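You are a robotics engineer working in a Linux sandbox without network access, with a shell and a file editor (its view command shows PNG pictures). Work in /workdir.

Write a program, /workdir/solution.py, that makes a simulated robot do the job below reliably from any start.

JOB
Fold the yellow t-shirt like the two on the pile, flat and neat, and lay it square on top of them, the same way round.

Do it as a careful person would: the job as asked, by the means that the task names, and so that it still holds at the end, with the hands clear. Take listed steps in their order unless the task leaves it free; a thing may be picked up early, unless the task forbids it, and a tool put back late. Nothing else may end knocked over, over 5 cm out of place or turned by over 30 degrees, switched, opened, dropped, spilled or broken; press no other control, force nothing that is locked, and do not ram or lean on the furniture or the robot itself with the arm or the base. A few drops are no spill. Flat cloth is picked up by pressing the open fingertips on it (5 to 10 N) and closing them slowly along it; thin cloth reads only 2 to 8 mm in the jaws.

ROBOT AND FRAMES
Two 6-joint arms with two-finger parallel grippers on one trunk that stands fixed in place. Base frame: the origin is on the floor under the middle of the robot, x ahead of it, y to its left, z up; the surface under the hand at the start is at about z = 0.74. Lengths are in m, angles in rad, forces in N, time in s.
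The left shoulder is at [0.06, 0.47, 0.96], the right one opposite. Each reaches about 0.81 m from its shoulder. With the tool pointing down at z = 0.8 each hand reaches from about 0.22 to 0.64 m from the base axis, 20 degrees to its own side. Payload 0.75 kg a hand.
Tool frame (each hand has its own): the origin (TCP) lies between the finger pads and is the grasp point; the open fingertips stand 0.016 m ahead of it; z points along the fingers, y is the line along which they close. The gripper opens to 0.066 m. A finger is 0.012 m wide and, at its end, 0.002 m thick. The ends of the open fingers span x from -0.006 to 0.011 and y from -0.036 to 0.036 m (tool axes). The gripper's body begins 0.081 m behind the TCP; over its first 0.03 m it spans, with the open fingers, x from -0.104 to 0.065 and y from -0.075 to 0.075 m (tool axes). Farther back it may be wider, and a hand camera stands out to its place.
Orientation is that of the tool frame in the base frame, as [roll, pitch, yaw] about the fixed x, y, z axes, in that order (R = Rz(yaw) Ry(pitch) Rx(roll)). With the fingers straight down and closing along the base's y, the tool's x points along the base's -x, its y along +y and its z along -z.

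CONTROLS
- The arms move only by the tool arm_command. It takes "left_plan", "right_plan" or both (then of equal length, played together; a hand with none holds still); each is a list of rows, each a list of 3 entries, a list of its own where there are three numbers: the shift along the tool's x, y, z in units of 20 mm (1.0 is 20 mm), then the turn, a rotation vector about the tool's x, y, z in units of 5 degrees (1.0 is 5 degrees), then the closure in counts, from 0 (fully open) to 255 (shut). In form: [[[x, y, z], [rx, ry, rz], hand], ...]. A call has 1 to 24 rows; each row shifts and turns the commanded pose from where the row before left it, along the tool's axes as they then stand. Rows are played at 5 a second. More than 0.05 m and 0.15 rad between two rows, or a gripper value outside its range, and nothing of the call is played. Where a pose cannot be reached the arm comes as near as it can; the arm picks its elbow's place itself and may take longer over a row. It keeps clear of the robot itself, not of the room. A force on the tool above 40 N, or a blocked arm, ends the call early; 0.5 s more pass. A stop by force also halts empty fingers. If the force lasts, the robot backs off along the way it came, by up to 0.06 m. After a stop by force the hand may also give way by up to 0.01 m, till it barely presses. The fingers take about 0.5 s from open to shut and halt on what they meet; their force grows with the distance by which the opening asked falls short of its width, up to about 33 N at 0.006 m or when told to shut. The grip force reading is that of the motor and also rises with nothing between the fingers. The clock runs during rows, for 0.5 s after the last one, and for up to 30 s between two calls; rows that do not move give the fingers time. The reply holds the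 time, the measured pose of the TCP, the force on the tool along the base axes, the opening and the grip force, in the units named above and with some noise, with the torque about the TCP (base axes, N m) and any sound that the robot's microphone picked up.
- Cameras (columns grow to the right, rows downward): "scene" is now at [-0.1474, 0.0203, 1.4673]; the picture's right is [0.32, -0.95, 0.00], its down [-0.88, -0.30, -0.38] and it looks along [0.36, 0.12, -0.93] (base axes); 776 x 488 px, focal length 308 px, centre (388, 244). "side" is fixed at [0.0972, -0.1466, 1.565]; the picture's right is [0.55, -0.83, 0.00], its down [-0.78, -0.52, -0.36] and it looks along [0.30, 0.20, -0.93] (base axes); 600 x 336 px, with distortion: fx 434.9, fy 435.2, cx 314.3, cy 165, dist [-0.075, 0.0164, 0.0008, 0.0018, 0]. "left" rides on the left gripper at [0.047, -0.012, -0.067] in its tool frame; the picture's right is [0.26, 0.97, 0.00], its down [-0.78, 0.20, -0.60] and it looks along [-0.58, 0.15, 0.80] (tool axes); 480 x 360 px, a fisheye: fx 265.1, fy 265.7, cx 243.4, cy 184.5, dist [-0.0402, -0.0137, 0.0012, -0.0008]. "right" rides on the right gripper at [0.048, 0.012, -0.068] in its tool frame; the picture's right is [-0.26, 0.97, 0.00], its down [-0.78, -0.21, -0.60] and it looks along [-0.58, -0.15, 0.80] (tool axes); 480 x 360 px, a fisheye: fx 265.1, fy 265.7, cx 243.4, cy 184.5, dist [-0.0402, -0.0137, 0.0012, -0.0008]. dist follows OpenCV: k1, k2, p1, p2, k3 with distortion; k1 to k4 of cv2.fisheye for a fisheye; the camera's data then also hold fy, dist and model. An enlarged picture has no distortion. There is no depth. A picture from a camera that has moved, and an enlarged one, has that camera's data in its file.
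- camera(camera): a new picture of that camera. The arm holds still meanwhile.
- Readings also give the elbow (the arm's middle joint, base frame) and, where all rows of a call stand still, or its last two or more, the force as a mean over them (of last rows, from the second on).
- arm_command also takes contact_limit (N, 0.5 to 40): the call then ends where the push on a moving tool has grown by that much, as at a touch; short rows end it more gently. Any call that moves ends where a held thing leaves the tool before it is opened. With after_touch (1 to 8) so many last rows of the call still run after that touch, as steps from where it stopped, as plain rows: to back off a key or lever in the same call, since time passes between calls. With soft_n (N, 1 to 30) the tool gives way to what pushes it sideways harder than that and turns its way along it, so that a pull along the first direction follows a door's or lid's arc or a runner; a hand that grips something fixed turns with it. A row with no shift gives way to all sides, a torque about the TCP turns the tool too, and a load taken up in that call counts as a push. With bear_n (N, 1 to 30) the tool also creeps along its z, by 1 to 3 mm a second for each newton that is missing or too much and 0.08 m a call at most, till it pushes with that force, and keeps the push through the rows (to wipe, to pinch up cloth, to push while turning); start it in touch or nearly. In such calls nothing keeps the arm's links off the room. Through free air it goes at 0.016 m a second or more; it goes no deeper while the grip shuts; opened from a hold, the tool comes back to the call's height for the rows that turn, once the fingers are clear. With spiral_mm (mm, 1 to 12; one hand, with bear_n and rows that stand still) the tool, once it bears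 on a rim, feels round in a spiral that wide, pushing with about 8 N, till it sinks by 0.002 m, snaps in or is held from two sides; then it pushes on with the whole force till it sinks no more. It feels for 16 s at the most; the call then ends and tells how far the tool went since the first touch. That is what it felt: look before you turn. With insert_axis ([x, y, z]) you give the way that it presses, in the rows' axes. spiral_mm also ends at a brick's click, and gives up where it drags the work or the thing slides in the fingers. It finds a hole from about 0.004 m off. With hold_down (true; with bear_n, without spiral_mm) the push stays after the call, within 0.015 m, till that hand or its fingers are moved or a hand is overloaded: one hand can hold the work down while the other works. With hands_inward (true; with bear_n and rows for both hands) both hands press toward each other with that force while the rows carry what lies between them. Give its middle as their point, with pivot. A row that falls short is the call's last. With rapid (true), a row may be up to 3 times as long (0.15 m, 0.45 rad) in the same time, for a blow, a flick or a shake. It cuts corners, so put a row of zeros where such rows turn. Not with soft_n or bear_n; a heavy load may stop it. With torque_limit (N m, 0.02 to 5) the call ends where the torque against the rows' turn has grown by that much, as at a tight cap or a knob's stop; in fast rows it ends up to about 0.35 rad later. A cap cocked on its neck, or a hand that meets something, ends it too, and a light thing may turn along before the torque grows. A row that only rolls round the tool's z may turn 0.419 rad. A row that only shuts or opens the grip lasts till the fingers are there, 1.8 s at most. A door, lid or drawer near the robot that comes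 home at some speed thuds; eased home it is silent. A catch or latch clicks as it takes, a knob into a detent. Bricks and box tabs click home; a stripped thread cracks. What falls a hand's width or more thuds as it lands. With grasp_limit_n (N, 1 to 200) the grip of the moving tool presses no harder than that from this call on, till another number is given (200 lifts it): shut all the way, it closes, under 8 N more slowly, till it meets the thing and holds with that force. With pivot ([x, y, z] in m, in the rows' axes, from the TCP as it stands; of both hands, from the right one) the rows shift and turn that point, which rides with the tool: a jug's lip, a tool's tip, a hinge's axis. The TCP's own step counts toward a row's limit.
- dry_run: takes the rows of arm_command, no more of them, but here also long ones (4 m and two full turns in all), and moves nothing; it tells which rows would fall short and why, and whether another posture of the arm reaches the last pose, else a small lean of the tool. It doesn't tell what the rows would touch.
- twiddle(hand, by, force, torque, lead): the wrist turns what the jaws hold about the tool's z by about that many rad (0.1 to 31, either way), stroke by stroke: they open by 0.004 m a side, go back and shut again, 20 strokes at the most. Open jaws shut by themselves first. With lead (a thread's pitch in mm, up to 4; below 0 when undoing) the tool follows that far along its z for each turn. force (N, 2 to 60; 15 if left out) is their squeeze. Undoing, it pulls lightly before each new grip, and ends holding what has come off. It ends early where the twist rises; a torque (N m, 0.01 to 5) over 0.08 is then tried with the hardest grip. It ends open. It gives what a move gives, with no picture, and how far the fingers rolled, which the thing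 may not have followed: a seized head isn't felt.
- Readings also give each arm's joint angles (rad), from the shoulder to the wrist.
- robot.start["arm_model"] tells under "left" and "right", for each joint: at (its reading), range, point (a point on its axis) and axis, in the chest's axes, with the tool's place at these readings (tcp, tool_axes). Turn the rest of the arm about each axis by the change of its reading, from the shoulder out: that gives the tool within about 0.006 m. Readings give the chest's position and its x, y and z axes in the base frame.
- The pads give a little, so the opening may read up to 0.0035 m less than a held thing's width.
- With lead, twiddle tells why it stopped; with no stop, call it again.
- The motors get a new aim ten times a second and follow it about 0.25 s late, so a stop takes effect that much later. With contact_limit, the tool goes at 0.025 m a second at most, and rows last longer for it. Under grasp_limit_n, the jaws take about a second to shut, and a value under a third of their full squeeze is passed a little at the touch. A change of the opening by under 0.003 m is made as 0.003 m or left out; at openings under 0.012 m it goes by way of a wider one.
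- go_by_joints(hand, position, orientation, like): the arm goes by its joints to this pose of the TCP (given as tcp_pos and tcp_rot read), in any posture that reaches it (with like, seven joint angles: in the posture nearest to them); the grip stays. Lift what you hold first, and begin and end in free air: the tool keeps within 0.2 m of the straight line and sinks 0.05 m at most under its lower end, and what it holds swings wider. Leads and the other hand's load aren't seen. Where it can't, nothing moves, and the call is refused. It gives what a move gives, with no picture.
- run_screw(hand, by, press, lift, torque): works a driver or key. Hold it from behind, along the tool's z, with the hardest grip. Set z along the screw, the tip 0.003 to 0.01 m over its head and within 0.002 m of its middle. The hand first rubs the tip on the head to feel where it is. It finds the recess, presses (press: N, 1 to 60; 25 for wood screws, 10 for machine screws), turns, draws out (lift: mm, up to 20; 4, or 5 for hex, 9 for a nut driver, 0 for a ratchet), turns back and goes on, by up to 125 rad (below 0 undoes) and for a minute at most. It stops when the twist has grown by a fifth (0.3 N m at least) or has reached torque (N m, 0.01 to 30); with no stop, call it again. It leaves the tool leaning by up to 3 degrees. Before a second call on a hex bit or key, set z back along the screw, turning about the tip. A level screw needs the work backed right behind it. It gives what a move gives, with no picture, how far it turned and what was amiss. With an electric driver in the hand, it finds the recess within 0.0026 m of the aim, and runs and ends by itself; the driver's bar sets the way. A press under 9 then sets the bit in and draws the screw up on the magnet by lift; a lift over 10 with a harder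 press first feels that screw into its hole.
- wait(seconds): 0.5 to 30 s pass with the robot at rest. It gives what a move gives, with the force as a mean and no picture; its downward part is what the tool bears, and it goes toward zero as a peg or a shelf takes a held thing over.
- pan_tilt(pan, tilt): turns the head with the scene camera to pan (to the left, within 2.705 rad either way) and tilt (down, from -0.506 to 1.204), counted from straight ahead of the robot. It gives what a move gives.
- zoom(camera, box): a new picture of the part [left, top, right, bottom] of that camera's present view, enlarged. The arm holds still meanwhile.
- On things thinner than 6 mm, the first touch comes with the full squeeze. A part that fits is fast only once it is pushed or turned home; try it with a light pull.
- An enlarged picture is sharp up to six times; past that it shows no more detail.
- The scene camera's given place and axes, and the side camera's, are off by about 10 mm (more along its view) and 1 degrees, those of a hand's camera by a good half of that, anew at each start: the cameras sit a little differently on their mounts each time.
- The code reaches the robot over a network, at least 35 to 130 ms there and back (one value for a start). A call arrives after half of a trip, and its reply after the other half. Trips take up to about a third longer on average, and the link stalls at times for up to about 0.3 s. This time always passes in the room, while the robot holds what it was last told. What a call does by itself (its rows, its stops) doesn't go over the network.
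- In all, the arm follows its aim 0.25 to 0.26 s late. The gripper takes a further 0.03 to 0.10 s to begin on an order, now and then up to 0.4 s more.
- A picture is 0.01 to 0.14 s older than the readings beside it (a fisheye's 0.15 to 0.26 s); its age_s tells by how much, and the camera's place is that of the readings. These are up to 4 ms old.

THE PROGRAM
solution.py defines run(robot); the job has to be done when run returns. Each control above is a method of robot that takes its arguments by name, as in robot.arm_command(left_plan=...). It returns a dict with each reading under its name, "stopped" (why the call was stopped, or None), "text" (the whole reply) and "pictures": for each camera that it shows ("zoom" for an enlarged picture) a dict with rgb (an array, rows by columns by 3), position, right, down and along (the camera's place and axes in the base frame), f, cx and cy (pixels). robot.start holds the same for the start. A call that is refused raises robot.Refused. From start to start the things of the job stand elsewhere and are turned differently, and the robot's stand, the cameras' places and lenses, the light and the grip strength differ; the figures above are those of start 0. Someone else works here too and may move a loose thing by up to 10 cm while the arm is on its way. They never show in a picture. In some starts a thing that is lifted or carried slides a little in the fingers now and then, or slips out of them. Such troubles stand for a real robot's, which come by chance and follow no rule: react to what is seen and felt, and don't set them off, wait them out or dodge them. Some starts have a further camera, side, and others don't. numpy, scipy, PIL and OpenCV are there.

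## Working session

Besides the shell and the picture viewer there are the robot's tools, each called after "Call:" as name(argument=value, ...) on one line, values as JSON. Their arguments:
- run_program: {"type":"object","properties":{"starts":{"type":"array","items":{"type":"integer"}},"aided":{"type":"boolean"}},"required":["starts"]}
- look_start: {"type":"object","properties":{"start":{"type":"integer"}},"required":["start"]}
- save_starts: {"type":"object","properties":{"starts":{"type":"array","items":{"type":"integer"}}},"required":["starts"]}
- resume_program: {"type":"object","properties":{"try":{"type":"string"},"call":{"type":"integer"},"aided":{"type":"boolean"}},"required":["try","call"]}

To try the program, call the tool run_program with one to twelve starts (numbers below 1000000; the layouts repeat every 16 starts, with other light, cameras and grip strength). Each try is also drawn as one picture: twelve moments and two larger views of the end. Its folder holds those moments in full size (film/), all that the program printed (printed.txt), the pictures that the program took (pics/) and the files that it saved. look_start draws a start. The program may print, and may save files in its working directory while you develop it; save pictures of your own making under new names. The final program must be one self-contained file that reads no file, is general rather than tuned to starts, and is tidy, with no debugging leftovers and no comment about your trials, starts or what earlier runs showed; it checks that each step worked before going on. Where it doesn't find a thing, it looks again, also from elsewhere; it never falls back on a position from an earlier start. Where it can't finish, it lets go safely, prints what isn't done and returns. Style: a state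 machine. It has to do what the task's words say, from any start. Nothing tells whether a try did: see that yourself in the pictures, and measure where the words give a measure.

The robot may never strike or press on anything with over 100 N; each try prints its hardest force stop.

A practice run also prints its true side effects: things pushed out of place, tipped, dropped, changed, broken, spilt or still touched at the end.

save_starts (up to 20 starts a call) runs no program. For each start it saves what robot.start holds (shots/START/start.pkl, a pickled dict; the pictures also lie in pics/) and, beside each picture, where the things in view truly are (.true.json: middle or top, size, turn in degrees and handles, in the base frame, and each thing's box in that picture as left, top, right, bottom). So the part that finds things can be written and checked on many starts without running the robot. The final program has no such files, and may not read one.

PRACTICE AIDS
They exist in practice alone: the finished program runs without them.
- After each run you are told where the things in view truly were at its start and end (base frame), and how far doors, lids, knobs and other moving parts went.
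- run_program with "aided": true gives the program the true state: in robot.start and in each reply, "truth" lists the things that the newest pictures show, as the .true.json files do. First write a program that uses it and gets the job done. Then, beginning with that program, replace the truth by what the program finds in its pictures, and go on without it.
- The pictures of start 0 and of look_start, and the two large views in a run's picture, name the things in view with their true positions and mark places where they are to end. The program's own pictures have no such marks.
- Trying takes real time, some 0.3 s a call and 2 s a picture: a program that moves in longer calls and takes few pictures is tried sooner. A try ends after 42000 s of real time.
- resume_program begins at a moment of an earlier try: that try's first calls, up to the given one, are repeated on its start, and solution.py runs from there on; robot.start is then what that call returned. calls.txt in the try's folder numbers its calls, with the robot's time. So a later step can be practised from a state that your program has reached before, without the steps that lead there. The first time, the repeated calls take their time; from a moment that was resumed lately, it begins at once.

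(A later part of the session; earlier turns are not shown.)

```bash
cd /workdir; sed -n 1,360p dev/src/f_machine.py
```

```text
# ---------------------------------------------------------------- the job

PARKED = {"left": Waypoint(at([0.24, 0.5], 0.27), tool_rotation(-0.7, 0.3)),
          "right": Waypoint(at([0.24, -0.5], 0.27), tool_rotation(0.7, 0.3))}
HEAD_POSES = ((0.0, 0.85), (0.0, 1.0), (-0.25, 0.9), (0.25, 0.9))
PRESS_FORCE = 12.0                              # how hard a pinching hand presses
PRESS_DEPTHS = (0.006, 0.011)                   # and how far under the table it may aim for that
RETRY_ROLLS = (0.0, 0.06, -0.06, 0.11)          # a pinch misses where the hand leans and one finger stays in the air
SLEEVE_SPAN = 0.39
DEEP_PLEAT = 0.095                              # so much shorter, a laid shirt may hide a pleat under its shoulders
STRIP_WIDTHS = (0.142, 0.171)                   # between which a good strip's width lies
RETUCKED_WIDER = 0.005                          # so much wider may a strip be that has been tucked again
# How far the hands pitch inward for a strip's width: that keeps its tucked sides from swinging out.
TOE_IN = ((0.147, 0.17), (0.15, 0.6))
SIZE_TOLERANCE, STICKING_TOLERANCE = 0.025, 0.015
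MOST_FAILURES, MOST_OPENINGS, MOST_TUCKS, MOST_PUSHES = 8, 10, 3, 3


def letting_go(tip, way, sweep=0.025, opening=0.022):
    """Waypoints that open the fingers a little, stroke the pinched edge flat along way, and rise."""
    return [Waypoint(tip + np.r_[way * sweep * share, rise], None, opening)
            for share, rise in ((0.15, 0.0), (0.45, 0.0), (0.8, 0.0), (1.0, 0.01), (1.0, 0.04), (1.0, 0.08))]


class Folder:
    """The state machine: each state is a method that returns the next one."""

    def __init__(self, robot):
        self.robot = robot
        self.arms = Arms(robot)
        self.head_poses, self.choices = itertools.cycle(HEAD_POSES), itertools.cycle((max, min))
        self.overview = self.correction = self.table = None
        self.pile = self.shift = self.home = None   # the pile, how it is to be slid, and where it stood before
        self.shirt = self.frame = self.collar = self.open_sides = self.ends = self.width = None
        self.spot = self.span = self.side = self.rots = None    # how the hands lay what they hold
        self.lookout = self.assess              # the state that looks again after a failure
        self.wanted = ()                        # the choices of grips that were out of reach
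        self.failures = self.openings = self.tucks = self.pushes = 0
        self.seemed_moved = self.was_drawn_out = self.held_pleat = self.may_retuck = self.is_stacked = False
        self.undone = "the shirt is not folded"

    # ------------------------------------------------------------ looking

    def zoom(self, corners):
        """An enlarged picture that holds these points."""
        view = View(self.overview, self.correction)
        pixels = view.pixel(corners)
        limit = np.array(view.rgb.shape[1::-1]) - 1
        box = np.r_[np.clip(pixels.min(0), 0, limit - 20), np.clip(pixels.max(0), 20, limit)]
        picture = self.robot.zoom(camera="scene", box=[int(edge) for edge in box])["pictures"]["zoom"]
        return View(picture, self.correction)

    def zoom_on(self, centre, half, height=0.0):
        return self.zoom([at(centre + half * np.array([i, j]), height) for i in (-1, 1) for j in (-1, 1)])

    def zoom_on_table(self):
        return self.zoom([at([x, y], 0.0) for x, y in ((0.35, 0.66), (0.35, -0.66), (0.12, 0.0), (1.0, 0.0))])

    def park(self, hands=HANDS, opening=0.032):
        tips = {hand: self.arms.aim[hand].tip for hand in hands}
        for hand in filter(self.arms.is_twisted, hands):
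            self.lift(max(tips[hand][2] - TABLE_Z, 0.17), [hand])
            self.arms.go_by_joints(hand, PARKED[hand])
            tips[hand] = PARKED[hand].tip
        self.arms.move({hand: [Waypoint(at(tip, max(tip[2] - TABLE_Z, 0.1))), PARKED[hand]._replace(opening=opening)]
                        for hand, tip in tips.items()})

    def pile_in(self, wide):
        rough = find_pile(wide, [0.5, 0.0], 0.65, 0.003)
        return rough and find_pile(self.zoom_on(rough.frame.origin, 0.16, 0.03), rough.frame.origin, 0.17, 0.00125)

    def see_pile(self, wide):
        """Finds the pile anew, unless the shirt hides a part of it where it was last seen."""
        pile = self.pile_in(wide)
        if self.pile and depth_in(self.pile.corners(), self.shirt.outline).max() > 0:
            pile = pile if pile and (self.pile.size - pile.size).max() < 0.01 else self.pile
        if not pile:
            raise NotFound("the pile is not in view")
        self.pile, self.shift = pile, fetching_shift(self.table, pile)

    def look(self, height=0.004):
        """Takes the hands out of the way and finds the shirt anew."""
        self.park()
        wide = self.zoom_on_table()
        outline = Shirt(Plan(wide, [0.5, 0.0], 0.65, 0.004, height)).outline
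        centre, half = (outline.min(0) + outline.max(0)) / 2, np.ptp(outline, axis=0).max() / 2 + 0.05
        self.shirt = Shirt(Plan(self.zoom_on(centre, half - 0.02, height), centre, half, 0.00125, height))
        show(self)  #D
        return wide

    def see_packet(self):
        """The folded shirt as it lies on the pile."""
        self.look(PILE_HEIGHT + PACKET_HEIGHT / 2)
        return Box(true_outline(self.shirt.plan, self.shirt.outline, PACKET_HEIGHT), self.pile.frame.v)

    def sight_fingertips(self, wide, clearance, x, half):
        """Shows both shut hands to the camera against bare table, near x and half to each side."""
        middles = np.array([[x + dx, y] for dx in np.arange(0, 0.11, 0.02) for y in (0.03, 0.07, -0.02, -0.07, -0.12)])
        tips = np.array([[at(middle + [0, side * half], 0.12) for side in SIDES] for middle in middles])
        bare = np.minimum(clearance(wide.place(wide.pixel(tips), 0.0)).min(1), 0.06)
        reach = np.min([best_margin(hand, tips[:, i, :2], 0.0) for i, hand in enumerate(HANDS)], 0)
        tips = tips[(bare + np.minimum(reach - 0.02, 0) * 10).argmax()]
        self.arms.move({hand: [Waypoint(tip, tool_rotation(-side * 1.25, 0.6), 0.0)]
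                        for hand, side, tip in zip(HANDS, SIDES, tips)})
        view = self.zoom_on(tips.mean(0)[:2], half + 0.1, 0.12)
        pixels = {hand: find_fingertip(view, self.arms.measured(hand)) for hand in HANDS}
        return [(hand, self.arms.measured(hand).tip, view.picture, pixel)
                for hand, pixel in pixels.items() if pixel is not None]

    # ------------------------------------------------------------ handling

    def for_both(self, grips):
        """Two grips, each given to the hand that is better placed for it."""
        choices = [dict(zip(HANDS, order)) for order in (grips, grips[::-1])]
        choices = [c for c in choices if (c["left"].meet - c["right"].meet)[1] > -0.03]
        rated = [(choose_postures(choice, self.pile), choice) for choice in choices]
        rated = [(cost_of(postures.values()), choice) for postures, choice in rated if postures]
        if not rated:
            raise OutOfReach(*choices)
        return min(rated, key=lambda item: item[0])[1]

    def pinch(self, grips):
        """Pinches up the cloth, after a last look that it still lies there."""
        chosen = choose_postures(grips, self.pile)
        if not chosen:
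            raise OutOfReach(grips)
        log("   pinch", *[f"{h} meet {grips[h].meet} place {p.place} cost {p.cost:.2f} fingers {p.rot.apply(UP)} y {p.rot.apply([0, 1, 0])}" for h, p in chosen.items()])  #D
        self.arms.move({hand: [Waypoint(at(place, 0.09), rot, grips[hand].width), Waypoint(at(place, 0.045), rot)]
                        for hand, (_, place, rot) in chosen.items()})
        centre, half = self.shirt.plan.centre, self.shirt.plan.count * self.shirt.plan.cell
        self.seemed_moved = not self.seemed_moved and self.shirt.has_moved(
            Plan(self.zoom_on(centre, half), centre, half, 0.002, 0.004))
        if self.seemed_moved:
            raise StepFailed("the shirt seems to have been moved")
        drift = {hand: 0.7 * self.arms.lag(hand)[:2] for hand in grips}
        strokes = dict.fromkeys(grips)
        for retry, roll in enumerate(RETRY_ROLLS):
            shifts = {hand: retry * grips[hand].step - drift[hand] for hand in strokes
                      if not self.arms.holds(hand, grips[hand].least)}
            if not shifts:
                break
            if retry:
                log("   RETRY", list(shifts))  #D
                rots = {hand: Rotation.from_rotvec(np.r_[left_of(grips[hand].across), 0.0] * roll) * chosen[hand].rot
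                        for hand in shifts}
                self.press({hand: strokes[hand][::-1] for hand in shifts}, 0.016)
                self.arms.move({hand: [Waypoint(None, rot, grips[hand].width)] for hand, rot in rots.items()})
            self.touch_down({hand: at(chosen[hand].place + shift, grips[hand].width / 2 * np.sin(grips[hand].roll))
                             for hand, shift in shifts.items()})
            log("   roll", *[f"{h} {np.degrees(self.arms.measured(h).rot.apply([0, 1, 0])[2] * np.sign(self.arms.measured(h).rot.apply([0, 1, 0])[:2] @ grips[h].across)):.1f} T{self.arms.reading[h + '_ft_torque']}" for h in shifts])  #D
            strokes = {hand: self.shutting(hand, grips[hand].meet + shift, grips[hand].roll)
                       for hand, shift in shifts.items()}
            self.press(strokes, 0.03)
        self.check_hold(grips)

    def touch_down(self, tips):
        """Lowers open fingers in small steps until each hand bears on the table."""
        arms = self.arms
        for rises in ((0.02, 0.012, 0.007), (0.002,), (-0.002,), (-0.007,), (-0.012,), (-0.017,)):
            with contextlib.suppress(StepFailed):
                arms.move({hand: [Waypoint(tip + rise * UP) for rise in rises] for hand, tip in tips.items()})
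            tips = {hand: tip for hand, tip in tips.items()
                    if rises[-1] > 0 and arms.lag(hand)[2] < 0.009 and arms.bearing(hand) < 9
                    or arms.height(hand) > 0.01 and arms.bearing(hand) < 3.5}

    def pressing_level(self, hand):
        """The height to aim for so that a hand that has touched down presses; the less low, the stiffer the arm."""
        lag, bearing = self.arms.lag(hand)[2], self.arms.bearing(hand)
        depth = np.clip(PRESS_FORCE * max(lag, 0.003) / max(bearing, 1), *PRESS_DEPTHS)
        log(f"   depth {hand} {depth:.4f}")  #D
        return self.arms.height(hand) - max(depth, lag + 0.001 * (6 - max(bearing, 0)))

    def shutting(self, hand, meet, roll):
        """Waypoints that press the fingertips down and shut them toward meet."""
        start, _, opening = self.arms.aim[hand]
        level, sinking = self.pressing_level(hand), opening / 2 * np.sin(roll) - 0.003
        return [Waypoint(at(meet * share + start[:2] * (1 - share), level - sinking * share),
                         opening=opening * (1 - share))
                for share in (0.0, 0.0, 0.0, 0.2, 0.4, 0.6, 0.8, 1.0)]

    def press(self, strokes, height):
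        """Plays strokes along the table and rises; where the force gets too high, the rest is played more lightly."""
        for relief in (0.0, 0.003, 0.006):
            with contextlib.suppress(StepFailed):
                return self.arms.move({hand: [point._replace(tip=point.tip + relief * UP) for point in stroke]
                                       + [Waypoint(at(stroke[-1].tip, height))] for hand, stroke in strokes.items()})
            done = min(np.argmin([abs(point.opening - self.arms.measured(hand).opening) for point in stroke])
                       for hand, stroke in strokes.items())
            strokes = {hand: stroke[done:] for hand, stroke in strokes.items()}
        raise StepFailed("the fingers could not be pressed on the cloth")

    def check_hold(self, hands=HANDS):
        for hand in hands:
            if not self.arms.holds(hand):
                raise StepFailed(f"the {hand} hand holds no cloth")

    def lift(self, height, hands=HANDS):
        self.arms.move({hand: [Waypoint(at(self.arms.aim[hand].tip, height))] for hand in hands})

    def let_go(self, ways, **how):
        self.arms.move({hand: letting_go(self.arms.aim[hand].tip, way, **how) for hand, way in ways.items()})

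    def carry(self, path, hands=HANDS):
        """The hands, their span apart across the spot's axis, go through (v, height) along it."""
        spot, routes = self.spot, {}
        for (hand, side), own in zip(sides_for(spot.v).items(), SIDES):
            rot = tool_rotation(angle_of(-side * spot.u) + own * 0.17, 0.35)
            routes[hand] = [Waypoint(at(spot.world([side * self.span / 2, v]), height), rot) for v, height in path]
        self.arms.move({hand: routes[hand] for hand in hands})

    def along_crease(self, path, speed=0.24):
        """The hands at the crease's ends go through (u, height), each given for both or for each of them."""
        routes = {}
        for i, (hand, end) in enumerate(zip(self.rots, (-1, 1))):
            v = CREASE_MIDDLE + end * self.span / 2
            own = [[np.broadcast_to(value, 2)[i] for value in point] for point in path]
            routes[hand] = [Waypoint(at(self.spot.world([self.side * u, v]), height), self.rots[hand])
                            for u, height in own]
        self.arms.move(routes, speed)
        self.check_hold()

    def let_go_crease(self):
        outward = 1.5 * self.side * self.spot.u
        self.let_go({hand: unit(outward + end * self.spot.v) for hand, end in zip(self.rots, (-1, 1))})

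    def hold_fold(self, frame, path, speed=0.24, slope=0.0):
        """The hands at the fold go through (v, height) in a frame; slope is how much too high the left one runs."""
        turn = Rotation.from_rotvec(UP * wrap(angle_of(frame.v) - angle_of(self.frame.v)))
        routes = {}
        for (hand, side), own in zip(sides_for(frame.v).items(), SIDES):
            tips = [at(frame.world([side * self.span / 2, v]), height - own * slope / 2) for v, height in path]
            routes[hand] = [Waypoint(tip, swung(hand, tip, turn * self.rots[hand])) for tip in tips]
        self.arms.move(routes, speed)

    def push_pile(self, goal):
        """Slides the pile sideways to a goal frame with the open fingertips of the nearer hand, low on its side."""
        frame = self.pile.frame
        across, along = frame.local(goal.origin)
        side, hand = np.sign(across), nearer_hand(frame.origin)
        contact = -np.array([side, np.clip(along / abs(across), -0.3, 0.3)]) * (self.pile.size[0] / 2 + 0.004)

        def beside(frame, gap, height):
            return at(frame.world(contact - [side * gap, 0.0]), height)

        ahead = azimuth(hand, beside(frame, 0.0, 0.0))
        halfway = tool_rotation(ahead + wrap(angle_of(side * frame.u) - ahead) / 2, 0.5)
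        first, last = (tool_rotation(angle_of(side * each.u), 0.5) for each in (frame, goal))
        self.pushes += 1
        self.arms.move({hand: [Waypoint(beside(frame, 0.05, 0.2), halfway, 0.06),
                               Waypoint(beside(frame, 0.05, 0.11), first), Waypoint(beside(frame, 0.05, 0.02))]})
        pushed = Waypoint(beside(goal, 0.0, 0.007), last)
        self.arms.move({hand: [Waypoint(beside(frame, 0.04, 0.007)), pushed, pushed]}, 0.08)
        self.arms.move({hand: [Waypoint(beside(goal, 0.04, 0.025)), Waypoint(beside(goal, 0.05, 0.11)),
                               Waypoint(beside(goal, 0.05, 0.2), halfway)]})
        self.pile.frame = goal

    # ------------------------------------------------------------ states: opening the shirt

    def survey(self):
        """Finds the table, then sets the camera right by where it sees the fingertips."""
        pan, tilt = next(self.head_poses)
        self.robot.pan_tilt(pan=pan, tilt=tilt)
        self.park(opening=0.0)
        self.overview = self.robot.camera(camera="scene")["pictures"]["scene"]
        self.correction = np.zeros(6)
        wide = self.zoom_on_table()
        plan = Plan(wide, [0.5, 0.0], 0.65, 0.004, 0.0)
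        pile = find_pile(wide, [0.5, 0.0], 0.65, 0.003)
        if not pile:
            raise NotFound("the pile is not in view")
        table = find_table(plan, pile.frame.origin)
        room = plan.cell * ndimage.distance_transform_edt(plan.fill(table) & (yellow_mask(plan) + blue_mask(plan) == 0))
        sightings = []
        for x, half in ((0.52, 0.11), (0.36, 0.13), (0.45, 0.09), (0.3, 0.1)):
            sightings += self.sight_fingertips(wide, lambda xy: plan.read(room, xy), x, half)
            solution = solve_camera(sightings)
            if solution:
                self.correction, offsets = solution
                self.arms.shift_readings(offsets)
                corners = wide.pixel([at(corner, 0.0) for corner in table])
                self.table = View(wide.picture, self.correction).place(corners, 0.0)
                return self.lookout
        raise NotFound("the fingertips were not seen clearly")

    def assess(self):
        """Sees whether the shirt lies open and face up, with its hem and collar free."""
        self.see_pile(self.look())
        hem = self.shirt.match(HEM_PATTERN)
        log(f"   hem {hem.score:.2f} area {self.shirt.area:.3f} print", self.shirt.shows_print, "frame", hem.frame.origin, hem.frame.v)  #D
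        self.frame = hem.frame if hem.score > 0.7 and self.shirt.area > 0.048 else None
        if self.frame:
            collar = self.shirt.collar(hem.frame)
            log(f"   collar {collar.score:.4f} at", hem.frame.local(collar.frame.origin), collar.frame.v)  #D
            self.collar, self.open_sides = collar.frame, SIDES
            if self.held_pleat and hem.frame.local(collar.frame.origin)[1] > DEEP_PLEAT:
                self.held_pleat = False
                return self.hang_by_hem
            if collar.score > 0.005 and self.shirt.shows_print and self.shirt.area > 0.06:
                return self.hang_by_crease
        return self.choose_opening

    def choose_opening(self):
        """Chooses where to take a shirt that does not lie open."""
        self.openings += 1
        if not has_room(self.table, self.pile):
            raise GiveUp("the hands reach too little of the table to fold the shirt beside the pile")
        if self.openings > MOST_OPENINGS:
            raise GiveUp("the shirt could not be spread flat, so it is not folded")
        self.ends = self.shirt.sleeve_ends(self.frame)
        if self.frame and not (self.ends and self.shirt.shows_print):
            return self.hang_by_hem
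        if not self.ends and self.was_drawn_out:
            self.ends = self.shirt.neighbouring_corners(next(self.choices))
        elif not self.ends:
            self.ends = self.shirt.limb_ends()
        self.was_drawn_out = False
        return self.hang_by_ends if self.ends else self.open_heap

    def open_heap(self):
        """Takes the shirt by its two far ends; of the nearer one, which is seen better, it takes less."""
        grips = [end_grip(end, out, depth) for (end, out), depth in zip(self.shirt.far_ends(), (0.01, 0.015))]
        self.pinch(self.for_both(grips))
        return self.spread

    def hang_by_ends(self):
        """Takes the shirt by the ends of its sleeves, or by two other corners that lie free."""
        self.pinch(self.for_both([edge_grip(end, self.shirt.way_out(end), 0.022) for end in self.ends]))
        return self.spread

    def spread(self):
        """Draws the hands apart in the air; where the shirt is taut too soon, slack lets it fall open."""
        self.spot = opening_spot(self.table, self.pile, SLEEVE_SPAN)
        log("   spot", self.spot.origin, self.spot.v)  #D
        self.span = np.clip(self.arms.span(), 0.24, SLEEVE_SPAN)
        self.lift(0.13)
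        for _ in range(3):
            self.carry([(-0.25, 0.3), (-0.25, 0.34)])
            while self.span < SLEEVE_SPAN and self.arms.span() > self.span - 0.02:
                self.span = min(self.span + (0.03 if self.arms.span() > self.span - 0.01 else 0.015), SLEEVE_SPAN)
                self.carry([(-0.25, 0.34)])
            keep(self.zoom_on(self.spot.world([0, -0.25]), 0.25, 0.25).rgb, "hang"); log("   span", self.arms.span(), self.span)  #D
            self.check_hold()
            if self.arms.span() > SLEEVE_SPAN - 0.025:
                return self.lay_open
            self.span = 0.24
            self.carry([(-0.25, 0.4), (-0.2, 0.33), (-0.25, 0.4)])
        return self.recover

    def lay_open(self):
        """Lays the hanging shirt on its back, its collar away from the robot."""
        self.carry(LAY_OPEN)
        self.let_go({"left": self.spot.u, "right": -self.spot.u})
        self.was_drawn_out = True
        return self.assess

    def hang_by_hem(self):
        """Hangs the shirt from the corners of its hem, so that its top unfolds, and lays it down again."""
        frame, grips = self.frame, []
        for side in SIDES:
            place = frame.world([side * HEM_GRIP, self.shirt.end_edge(frame, 1, side * HEM_GRIP) - 0.03])
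```

```bash
cd /workdir; sed -n 360,703p dev/src/f_machine.py
```

```text
            place = frame.world([side * HEM_GRIP, self.shirt.end_edge(frame, 1, side * HEM_GRIP) - 0.03])
            grips.append(crease_grip(place, frame.v, -side * frame.u, 0.9))
        self.pinch(self.for_both(grips))
        self.spot, self.span = hem_spot(self.table, self.pile), self.arms.span() + 0.004
        log("   spot", self.spot.origin, self.spot.v, self.span)  #D
        self.lift(0.1)
        self.carry([(0.2, 0.3), (0.12, 0.42)])
        keep(self.zoom_on(self.spot.world([0, 0.15]), 0.25, 0.25).rgb, "hang")  #D
        self.check_hold()
        self.carry([(-0.02, 0.41), (-0.02, 0.38), (0.035, 0.33), (LENGTH - 0.05, 0.04), (LENGTH - 0.02, 0.015)])
        self.let_go({hand: self.spot.v for hand in HANDS})
        return self.assess

    # ------------------------------------------------------------ states: folding the sides under

    def crease_grips(self, slack, side, collar_hand, hem_hand):
        grips = {}
        for hand, frame, end, station in ((collar_hand, self.collar, -1, 0.06),
                                          (hem_hand, self.frame, 1, LENGTH - 0.04)):
            u = side * np.clip(self.shirt.side_edge(frame, side, station, station)[0] - 0.014, 0.055, CREASE)
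            place = frame.world([u, self.shirt.end_edge(frame, end, u) - end * 0.023])
            grips[hand] = crease_grip(place, -side * frame.u, -end * frame.v, slack)
        return grips

    def edge_grips(self, side, collar_hand, hem_hand):
        frame, grips = self.frame, {}
        for hand, end in ((collar_hand, -1), (hem_hand, 1)):
            v = self.shirt.end_edge(frame, end, side * 0.04) - end * 0.035
            place = frame.world([side * (self.shirt.side_edge(frame, side, v, v)[0] - 0.025), v])
            grips[hand] = loose_grip(place, frame.v, -side * frame.u)
        return grips

    def take_lengthwise(self, sides, grips_for, spot_for, worst_spot=np.inf):
        """Pinches both ends of the side that suits the hands best; tells whether there was a way to do so."""
        options = []
        for side, hands in itertools.product(sides, (HANDS, HANDS[::-1])):
            grips = grips_for(side, *hands)
            postures = choose_postures(grips, self.pile)
            if postures and (grips["left"].meet - grips["right"].meet)[1] > -0.1:
                spot, cost = spot_for(self.table, self.pile, side, *hands)
                log("   option", side, hands[0], f"{cost_of(postures.values()):.2f} {cost:.2f}", spot.origin, spot.v)  #D
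                if spot.v @ self.frame.v > 0 and cost < worst_spot:
                    options.append((cost_of(postures.values()) + 10 * cost, side, grips, spot))
        if options:
            _, self.side, grips, self.spot = min(options, key=lambda option: option[0])
            self.pinch(grips)
            turn = Rotation.from_rotvec(UP * wrap(angle_of(self.spot.v) - angle_of(self.frame.v)))
            self.rots = {hand: turn * self.arms.aim[hand].rot for hand in grips}
            self.lookout = self.assess
        return bool(options)

    def hang_by_crease(self):
        """Takes the shirt at both ends of the line along which one side is to be folded under."""
        for slack in (CREASE_SLACK, 1.0, 1.5):
            if self.take_lengthwise(self.open_sides, functools.partial(self.crease_grips, slack), strip_spot):
                return self.stretch_crease
        return self.choose_opening if self.open_sides == SIDES else self.assess

    def stretch_crease(self):
        """Draws the crease out just over the table, then lets the shirt hang from it and draws it taut."""
        self.lift(0.08)
        for span in np.linspace(max(self.arms.span(), CREASE_SPAN - 0.054), CREASE_SPAN, 4):
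            self.span = span
            self.along_crease([(0.04, 0.08)])
            if self.arms.span() < span - 0.02 and self.openings < MOST_OPENINGS:
                return self.drop_crease
        self.along_crease([(0.04, 0.2), TUCK[0]])
        while self.arms.span() > self.span - 0.014 and self.span < LENGTH - 0.02:
            self.span += 0.014
            self.along_crease(TUCK[:1])
        log("   span", self.arms.span(), "asked", self.span)  #D
        return self.tuck_sides

    def drop_crease(self):
        """Lets go of a crease that is taut too soon: a hand holds a hidden pleat, so the shirt is to be spread anew."""
        self.span, self.openings, self.held_pleat = self.arms.span() - 0.01, self.openings + 1, True
        self.along_crease([(0.01, 0.05), (-0.02, 0.02)])
        self.let_go_crease()
        if self.open_sides != SIDES:
            return self.assess
        self.look()
        self.ends = self.shirt.widest_points(self.spot)
        return self.hang_by_ends

    def tuck_sides(self):
        """Lays the far side down, the body over it, and the held side under the body."""
        extra = TUCK_EXTRA if self.open_sides == SIDES else RETUCK_EXTRA
        self.along_crease([(u, height + extra) for u, height in TUCK[1:TUCK_TURN]]
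                          + [(u + extra, height) for u, height in TUCK[TUCK_TURN:]], 0.18)
        self.lookout, self.tucks = self.check_strip, self.tucks + 1
        self.may_retuck = self.tucks < MOST_TUCKS
        self.let_go_crease()
        return self.check_strip

    def check_strip(self):
        """Measures the strip; a crooked one is tucked anew."""
        self.see_pile(self.look(0.008))
        box = Box(self.shirt.outline, self.spot.v)
        self.frame = Frame(box.frame.world([0.0, box.frame.local(box.outline)[:, 1].min()]), box.frame.v)
        self.width, length = box.size
        edges = np.array([self.shirt.side_edge(self.frame, side, 0.06, LENGTH - 0.04) for side in SIDES])
        log("   strip", box.size, self.frame.origin, self.frame.v, "ends", *[f"{self.shirt.end_edge(self.frame, e, 0.0):.3f}" for e in (-1, 1)])  #D
        for edge in edges: log("   edge", (1000 * edge[::3]).round())  #D
        collar = self.shirt.collar(self.frame); log("   strip collar", collar.score, self.frame.local(collar.frame.origin), "print", self.frame.local(self.shirt.print_centre))  #D
        if length < LENGTH - 0.05 or self.width > 2 * HALF_WIDTH - 0.05 or not self.shirt.shows_print:
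            self.lookout = self.assess
            return self.assess
        bumps = max(from_line(edge).max() for edge in edges)
        off_middle = abs(self.frame.local(self.shirt.print_centre)[0] - PRINT_OFFSET)
        log(f"   bumps {bumps:.3f} off middle {off_middle:.3f}")  #D
        taper = np.ptp(edges.sum(0)); log(f"   taper {taper:.3f}")  #D
        widest = STRIP_WIDTHS[1] + (RETUCKED_WIDER if self.tucks > 1 else 0.0)
        is_good = (STRIP_WIDTHS[0] < self.width < widest and np.ptp(edges.sum(0)) < 0.035
                   and bumps < 0.015 and off_middle < 0.025)
        is_good = is_good and self.tucks >= globals().get("FORCE_TUCKS", 0)  #D
        if self.may_retuck and not is_good:
            return self.hang_by_edge
        self.may_retuck = False
        return self.fetch_pile if np.linalg.norm(self.shift) > 0.01 and self.pushes < MOST_PUSHES else self.take_strip

    def hang_by_edge(self):
        """Takes a crooked strip at both ends of one long edge; where it cannot, the strip stays as it is."""
        if self.take_lengthwise(SIDES, self.edge_grips, unfolding_spot, 0.2):
            return self.unfold_side
        self.may_retuck = False
        return self.check_strip

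    def unfold_side(self):
        """Lets the strip hang from its edge, so that the other side falls open, and lays it down so."""
        self.span = self.arms.span() + 0.03
        self.lift(0.08)
        self.along_crease([(-0.04, 0.22), UNFOLD[0]])
        self.along_crease(UNFOLD[1:], 0.18)
        self.let_go_crease()
        return self.check_side

    def check_side(self):
        """Sees whether that side lies open, with a straight edge and the collar in its place."""
        self.see_pile(self.look())
        side, frame = -self.side, Box(self.shirt.outline, self.spot.v).frame
        hem = self.shirt.end_edge(frame, 1, 0.0)
        edge = self.shirt.side_edge(frame, side, hem - 0.16, hem - 0.04)
        self.frame = Frame(frame.world([side * (np.median(edge) - HALF_WIDTH), hem - LENGTH]), frame.v)
        self.collar, score = self.shirt.collar(self.frame)
        log("   side", (1000 * edge).round(), "collar", score, self.frame.local(self.collar.origin), "area", self.shirt.area)  #D
        if score > 0.005 and self.shirt.shows_print and np.ptp(edge) < 0.025:
            self.open_sides = [side]
            return self.hang_by_crease
        return self.assess

    # ------------------------------------------------------------ states: stacking

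    def fetch_pile(self):
        """Slides the pile to where both hands reach over it."""
        self.home = self.home or self.pile.frame
        self.push_pile(Frame(self.pile.frame.origin + self.shift, self.pile.frame.v))
        return self.check_strip

    def take_strip(self):
        """Takes the strip by both sides at half its length."""
        frame, grips = self.frame, {}
        for hand, side in sides_for(frame.v).items():
            edge = self.shirt.side_edge(frame, side, HALF_LENGTH - 0.01, HALF_LENGTH + 0.01).mean()
            grips[hand] = fold_grip(frame.world([side * (edge - 0.023), HALF_LENGTH]), frame.v, -side * frame.u)
        self.pinch(grips)
        self.span = np.linalg.norm(grips["left"].meet - grips["right"].meet) + 0.012
        toe_in = -np.r_[frame.v, 0.0] * np.interp(self.width, *TOE_IN)
        self.rots = {hand: Rotation.from_rotvec(side * toe_in) * self.arms.aim[hand].rot
                     for hand, side in sides_for(frame.v).items()}
        return self.lay_on_pile

    def lay_on_pile(self):
        """Lifts the strip, so that it hangs folded in half, and lays it on the pile, collar first."""
        self.lookout = self.assess
        self.hold_fold(self.frame, [(HALF_LENGTH, 0.15), (HALF_LENGTH, 0.27)])
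        keep(self.zoom_on(self.frame.world([0, .2]), 0.14, 0.17).rgb, "packet")  #D
        seen = self.pile_in(self.zoom_on_table())
        if seen and np.abs(seen.size - self.pile.size).max() < 0.01 and seen.frame.v @ self.pile.frame.v > 0.8:
            log("   pile again", seen.frame.origin - self.pile.frame.origin)  #D
            if np.linalg.norm(seen.frame.origin - self.pile.frame.origin) > 0.015:
                self.pile = seen
        pile, path = self.pile.frame, [(v, PILE_HEIGHT + height) for v, height in STACK]
        self.hold_fold(pile, path[:STACK_TOUCH])
        keep(self.zoom_on(pile.origin, 0.16, 0.15).rgb, "over"); dump("over", (self.zoom_on(pile.origin, 0.18, 0.1).picture, {h: tuple(self.arms.measured(h)) for h in HANDS}))  #D
        self.check_hold()
        try:
            self.hold_fold(pile, path[STACK_TOUCH:], 0.15, self.arms.height("left") - self.arms.height("right"))
        except StepFailed:
            if min(map(self.arms.height, HANDS)) > PILE_HEIGHT + 0.07:
                raise
        keep(self.zoom_on(pile.origin, 0.15, 0.06).rgb, "laid")  #D
        self.lookout = self.check_pile
        self.let_go({hand: side * pile.u for hand, side in sides_for(pile.v).items()}, sweep=0.045, opening=0.03)
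        return self.flatten

    def flatten(self):
        """Pats down the ridge that the two grips have left along the fold."""
        self.see_packet(); dump("unpatted", self.shirt.plan.view.picture)  #D
        frame, hand = self.pile.frame, nearer_hand(self.pile.frame.origin)
        side = sides_for(frame.v)[hand]
        self.park(set(HANDS) - {hand})
        rot = tool_rotation(angle_of(-side * frame.u), STEEPEST_PITCH)
        pats = [Waypoint(at(frame.world([side * u, RIDGE]), PILE_HEIGHT + height), rot)
                for u in (0.06, -0.06, -0.025, 0.025) for height in (0.07, 0.009, 0.009, 0.07)]
        self.arms.move({hand: [Waypoint(pats[0].tip + 0.05 * UP, rot)]})
        self.arms.move({hand: pats}, 0.12)
        return self.check_pile

    def check_pile(self):
        """Measures the folded shirt against the pile."""
        packet, pile = self.see_packet(), self.pile
        low, high = extent_of(packet.outline, pile.frame) - extent_of(pile.outline, pile.frame)
        sticking_out = -depth_in(packet.corners(), packet.outline).min()
        log("   result size", high - low, "low", low, "high", high, "turn", np.degrees(wrap(angle_of(packet.frame.v) - angle_of(pile.frame.v))).round(), f"out {sticking_out:.3f}")  #D
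        log_packet(self)  #D
        self.is_stacked, self.undone = True, None
        if np.abs([low, high, high - low]).max() > SIZE_TOLERANCE:
            self.undone = "the folded shirt does not lie square on the pile"
        if sticking_out > STICKING_TOLERANCE or not self.shirt.shows_print:
            self.undone = "the shirt on the pile is not folded neatly"
        return self.finish

    def finish(self):
        """Takes the hands away, once the pile stands where it stood."""
        self.lookout = self.finish
        if self.home:
            self.pushes = 0
            return self.return_pile
        self.park()
        return None

    def return_pile(self):
        """Slides the pile back, and again while it is seen beside its place."""
        home, self.home = self.home, None
        self.push_pile(home)
        if self.is_stacked:
            self.pile.frame = self.see_packet().frame
        else:
            self.see_pile(self.look())
        across, along = np.abs(self.pile.frame.local(home.origin))
        log("   home", self.pile.frame.local(home.origin), np.degrees(wrap(angle_of(home.v) - angle_of(self.pile.frame.v))))  #D
        if across > max(0.025, along) and self.pushes < MOST_PUSHES:
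            self.home = home
            return self.return_pile
        if np.hypot(across, along) > 0.05:
            self.undone = self.undone or "the pile is not back in its place"
        return self.finish

    # ------------------------------------------------------------ states: when a step has failed

    def slide_shirt(self):
        """Slides the shirt under the open fingertips of one hand: a heap by its middle, a flat one by its front."""
        shift = sliding_shift(self.wanted, self.shirt.outline, self.table, self.pile)
        log("   slide", shift)  #D
        if shift is None:
            return self.draw_out
        frame, options = Frame(self.shirt.centre, shift), []
        front = self.shirt.end_edge(frame, 1, 0.0) - 0.04 if self.shirt.area > 0.045 else 0.0
        for back, hand in itertools.product(np.arange(0, front + 0.06, 0.02), HANDS):
            place = frame.world([0.0, front - back])
            start, end = (postures_for(hand, loose_grip(xy, frame.u, frame.v), self.pile)
                          for xy in (place, place + shift))
            if start and end:
                options.append((start[0].cost + end[0].cost + 40 * back, hand, start[0]))
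        if not options:
            return self.draw_out
        _, hand, (_, place, rot) = min(options, key=lambda option: option[0])
        self.arms.move({hand: [Waypoint(at(place, 0.11), rot, 0.06), Waypoint(at(place, 0.045))]})
        self.touch_down({hand: at(place, 0.0)})
        level = self.pressing_level(hand) + 0.002
        self.arms.move({hand: [Waypoint(at(place + share * shift, level)) for share in (0.0, 1.1)]}, 0.08)
        self.lift(0.1, [hand])
        return self.lookout

    def draw_out(self):
        """Lifts the shirt with one hand, by an end that this hand reaches well."""
        options = []
        for end, hand in itertools.product(self.shirt.outline[::8], HANDS):
            grip = edge_grip(end, self.shirt.way_out(end), 0.022)
            for posture in postures_for(hand, grip, self.pile)[:1]:
                options.append((posture.cost - 15 * np.linalg.norm(end - self.shirt.centre), hand, grip))
        if not options:
            raise GiveUp("the shirt lies beyond the reach of both hands, so it is not folded")
        _, hand, grip = min(options, key=lambda option: option[0])
        self.lookout = self.assess
        self.pinch({hand: grip})
        self.lift(0.15, [hand])
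        return self.recover

    def recover(self):
        """Lays down slack what hangs from the hands, drawn out over the table; one hand, unless they stand abreast."""
        hanging = [hand for hand in HANDS if self.arms.holds(hand) and self.arms.height(hand) > 0.1]
        if not hanging or not self.pile:
            return self.release
        self.spot = opening_spot(self.table, self.pile, SLEEVE_SPAN)
        ahead, abreast, _ = self.arms.aim["left"].tip - self.arms.aim["right"].tip
        if len(hanging) == 2 and abreast > abs(ahead):
            self.span = self.arms.span() - 0.04
            self.carry([(-0.27, 0.32), (-0.22, 0.2), (-0.06, 0.025)])
        else:
            holder = max(hanging, key=lambda hand: self.arms.aim[hand].tip[0])
            self.park(set(HANDS) - {holder})
            for span, place in ((-0.15, (-0.1, 0.36)), (SLEEVE_SPAN, (-0.06, 0.025))):
                self.span = span
                self.carry([place], [holder])
        return self.release

    def release(self):
        """Opens both hands, takes them away, and looks again unless too much has failed."""
        for hand, side in zip(HANDS, SIDES):
            tip = self.arms.aim[hand].tip + [0.0, 0.025 * side, 0.03]
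            raised = at(tip, max(tip[2] - TABLE_Z, 0.15))
            with contextlib.suppress(StepFailed):
                self.arms.move({hand: [Waypoint(opening=0.032), Waypoint(tip), Waypoint(raised)]})
        for hand in HANDS:
            self.arms.go_by_joints(hand, PARKED[hand])
        if self.failures >= MOST_FAILURES:
            return self.finish
        return self.lookout if self.table is not None else self.survey

    def run(self):
        state = self.survey
        state = getattr(self, 'first', state)  #D
        while state and self.failures < MOST_FAILURES + 3:
            try:
                checkpoint(self, state)  #D
                state = state()
            except GiveUp as reason:
                self.undone, state = str(reason), self.finish
            except Exception as failure:        # whatever it was, the hands have to let go safely
                log("   FAILED", failure, '' if isinstance(failure, StepFailed) else __import__('traceback').format_exc())  #D
                print(f"{state.__name__} failed: {failure}")
                self.failures += 1
                if isinstance(failure, NotFound):
                    self.table = None
                if isinstance(failure, OutOfReach) and self.failures < MOST_FAILURES:
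                    self.wanted, state = failure.choices, self.slide_shirt
                else:
                    state = self.release if state == self.recover else self.recover
        print(f"Not done: {self.undone}." if self.undone else "The shirt lies folded on the pile.")


def run(robot):
    Folder(robot).run()
```

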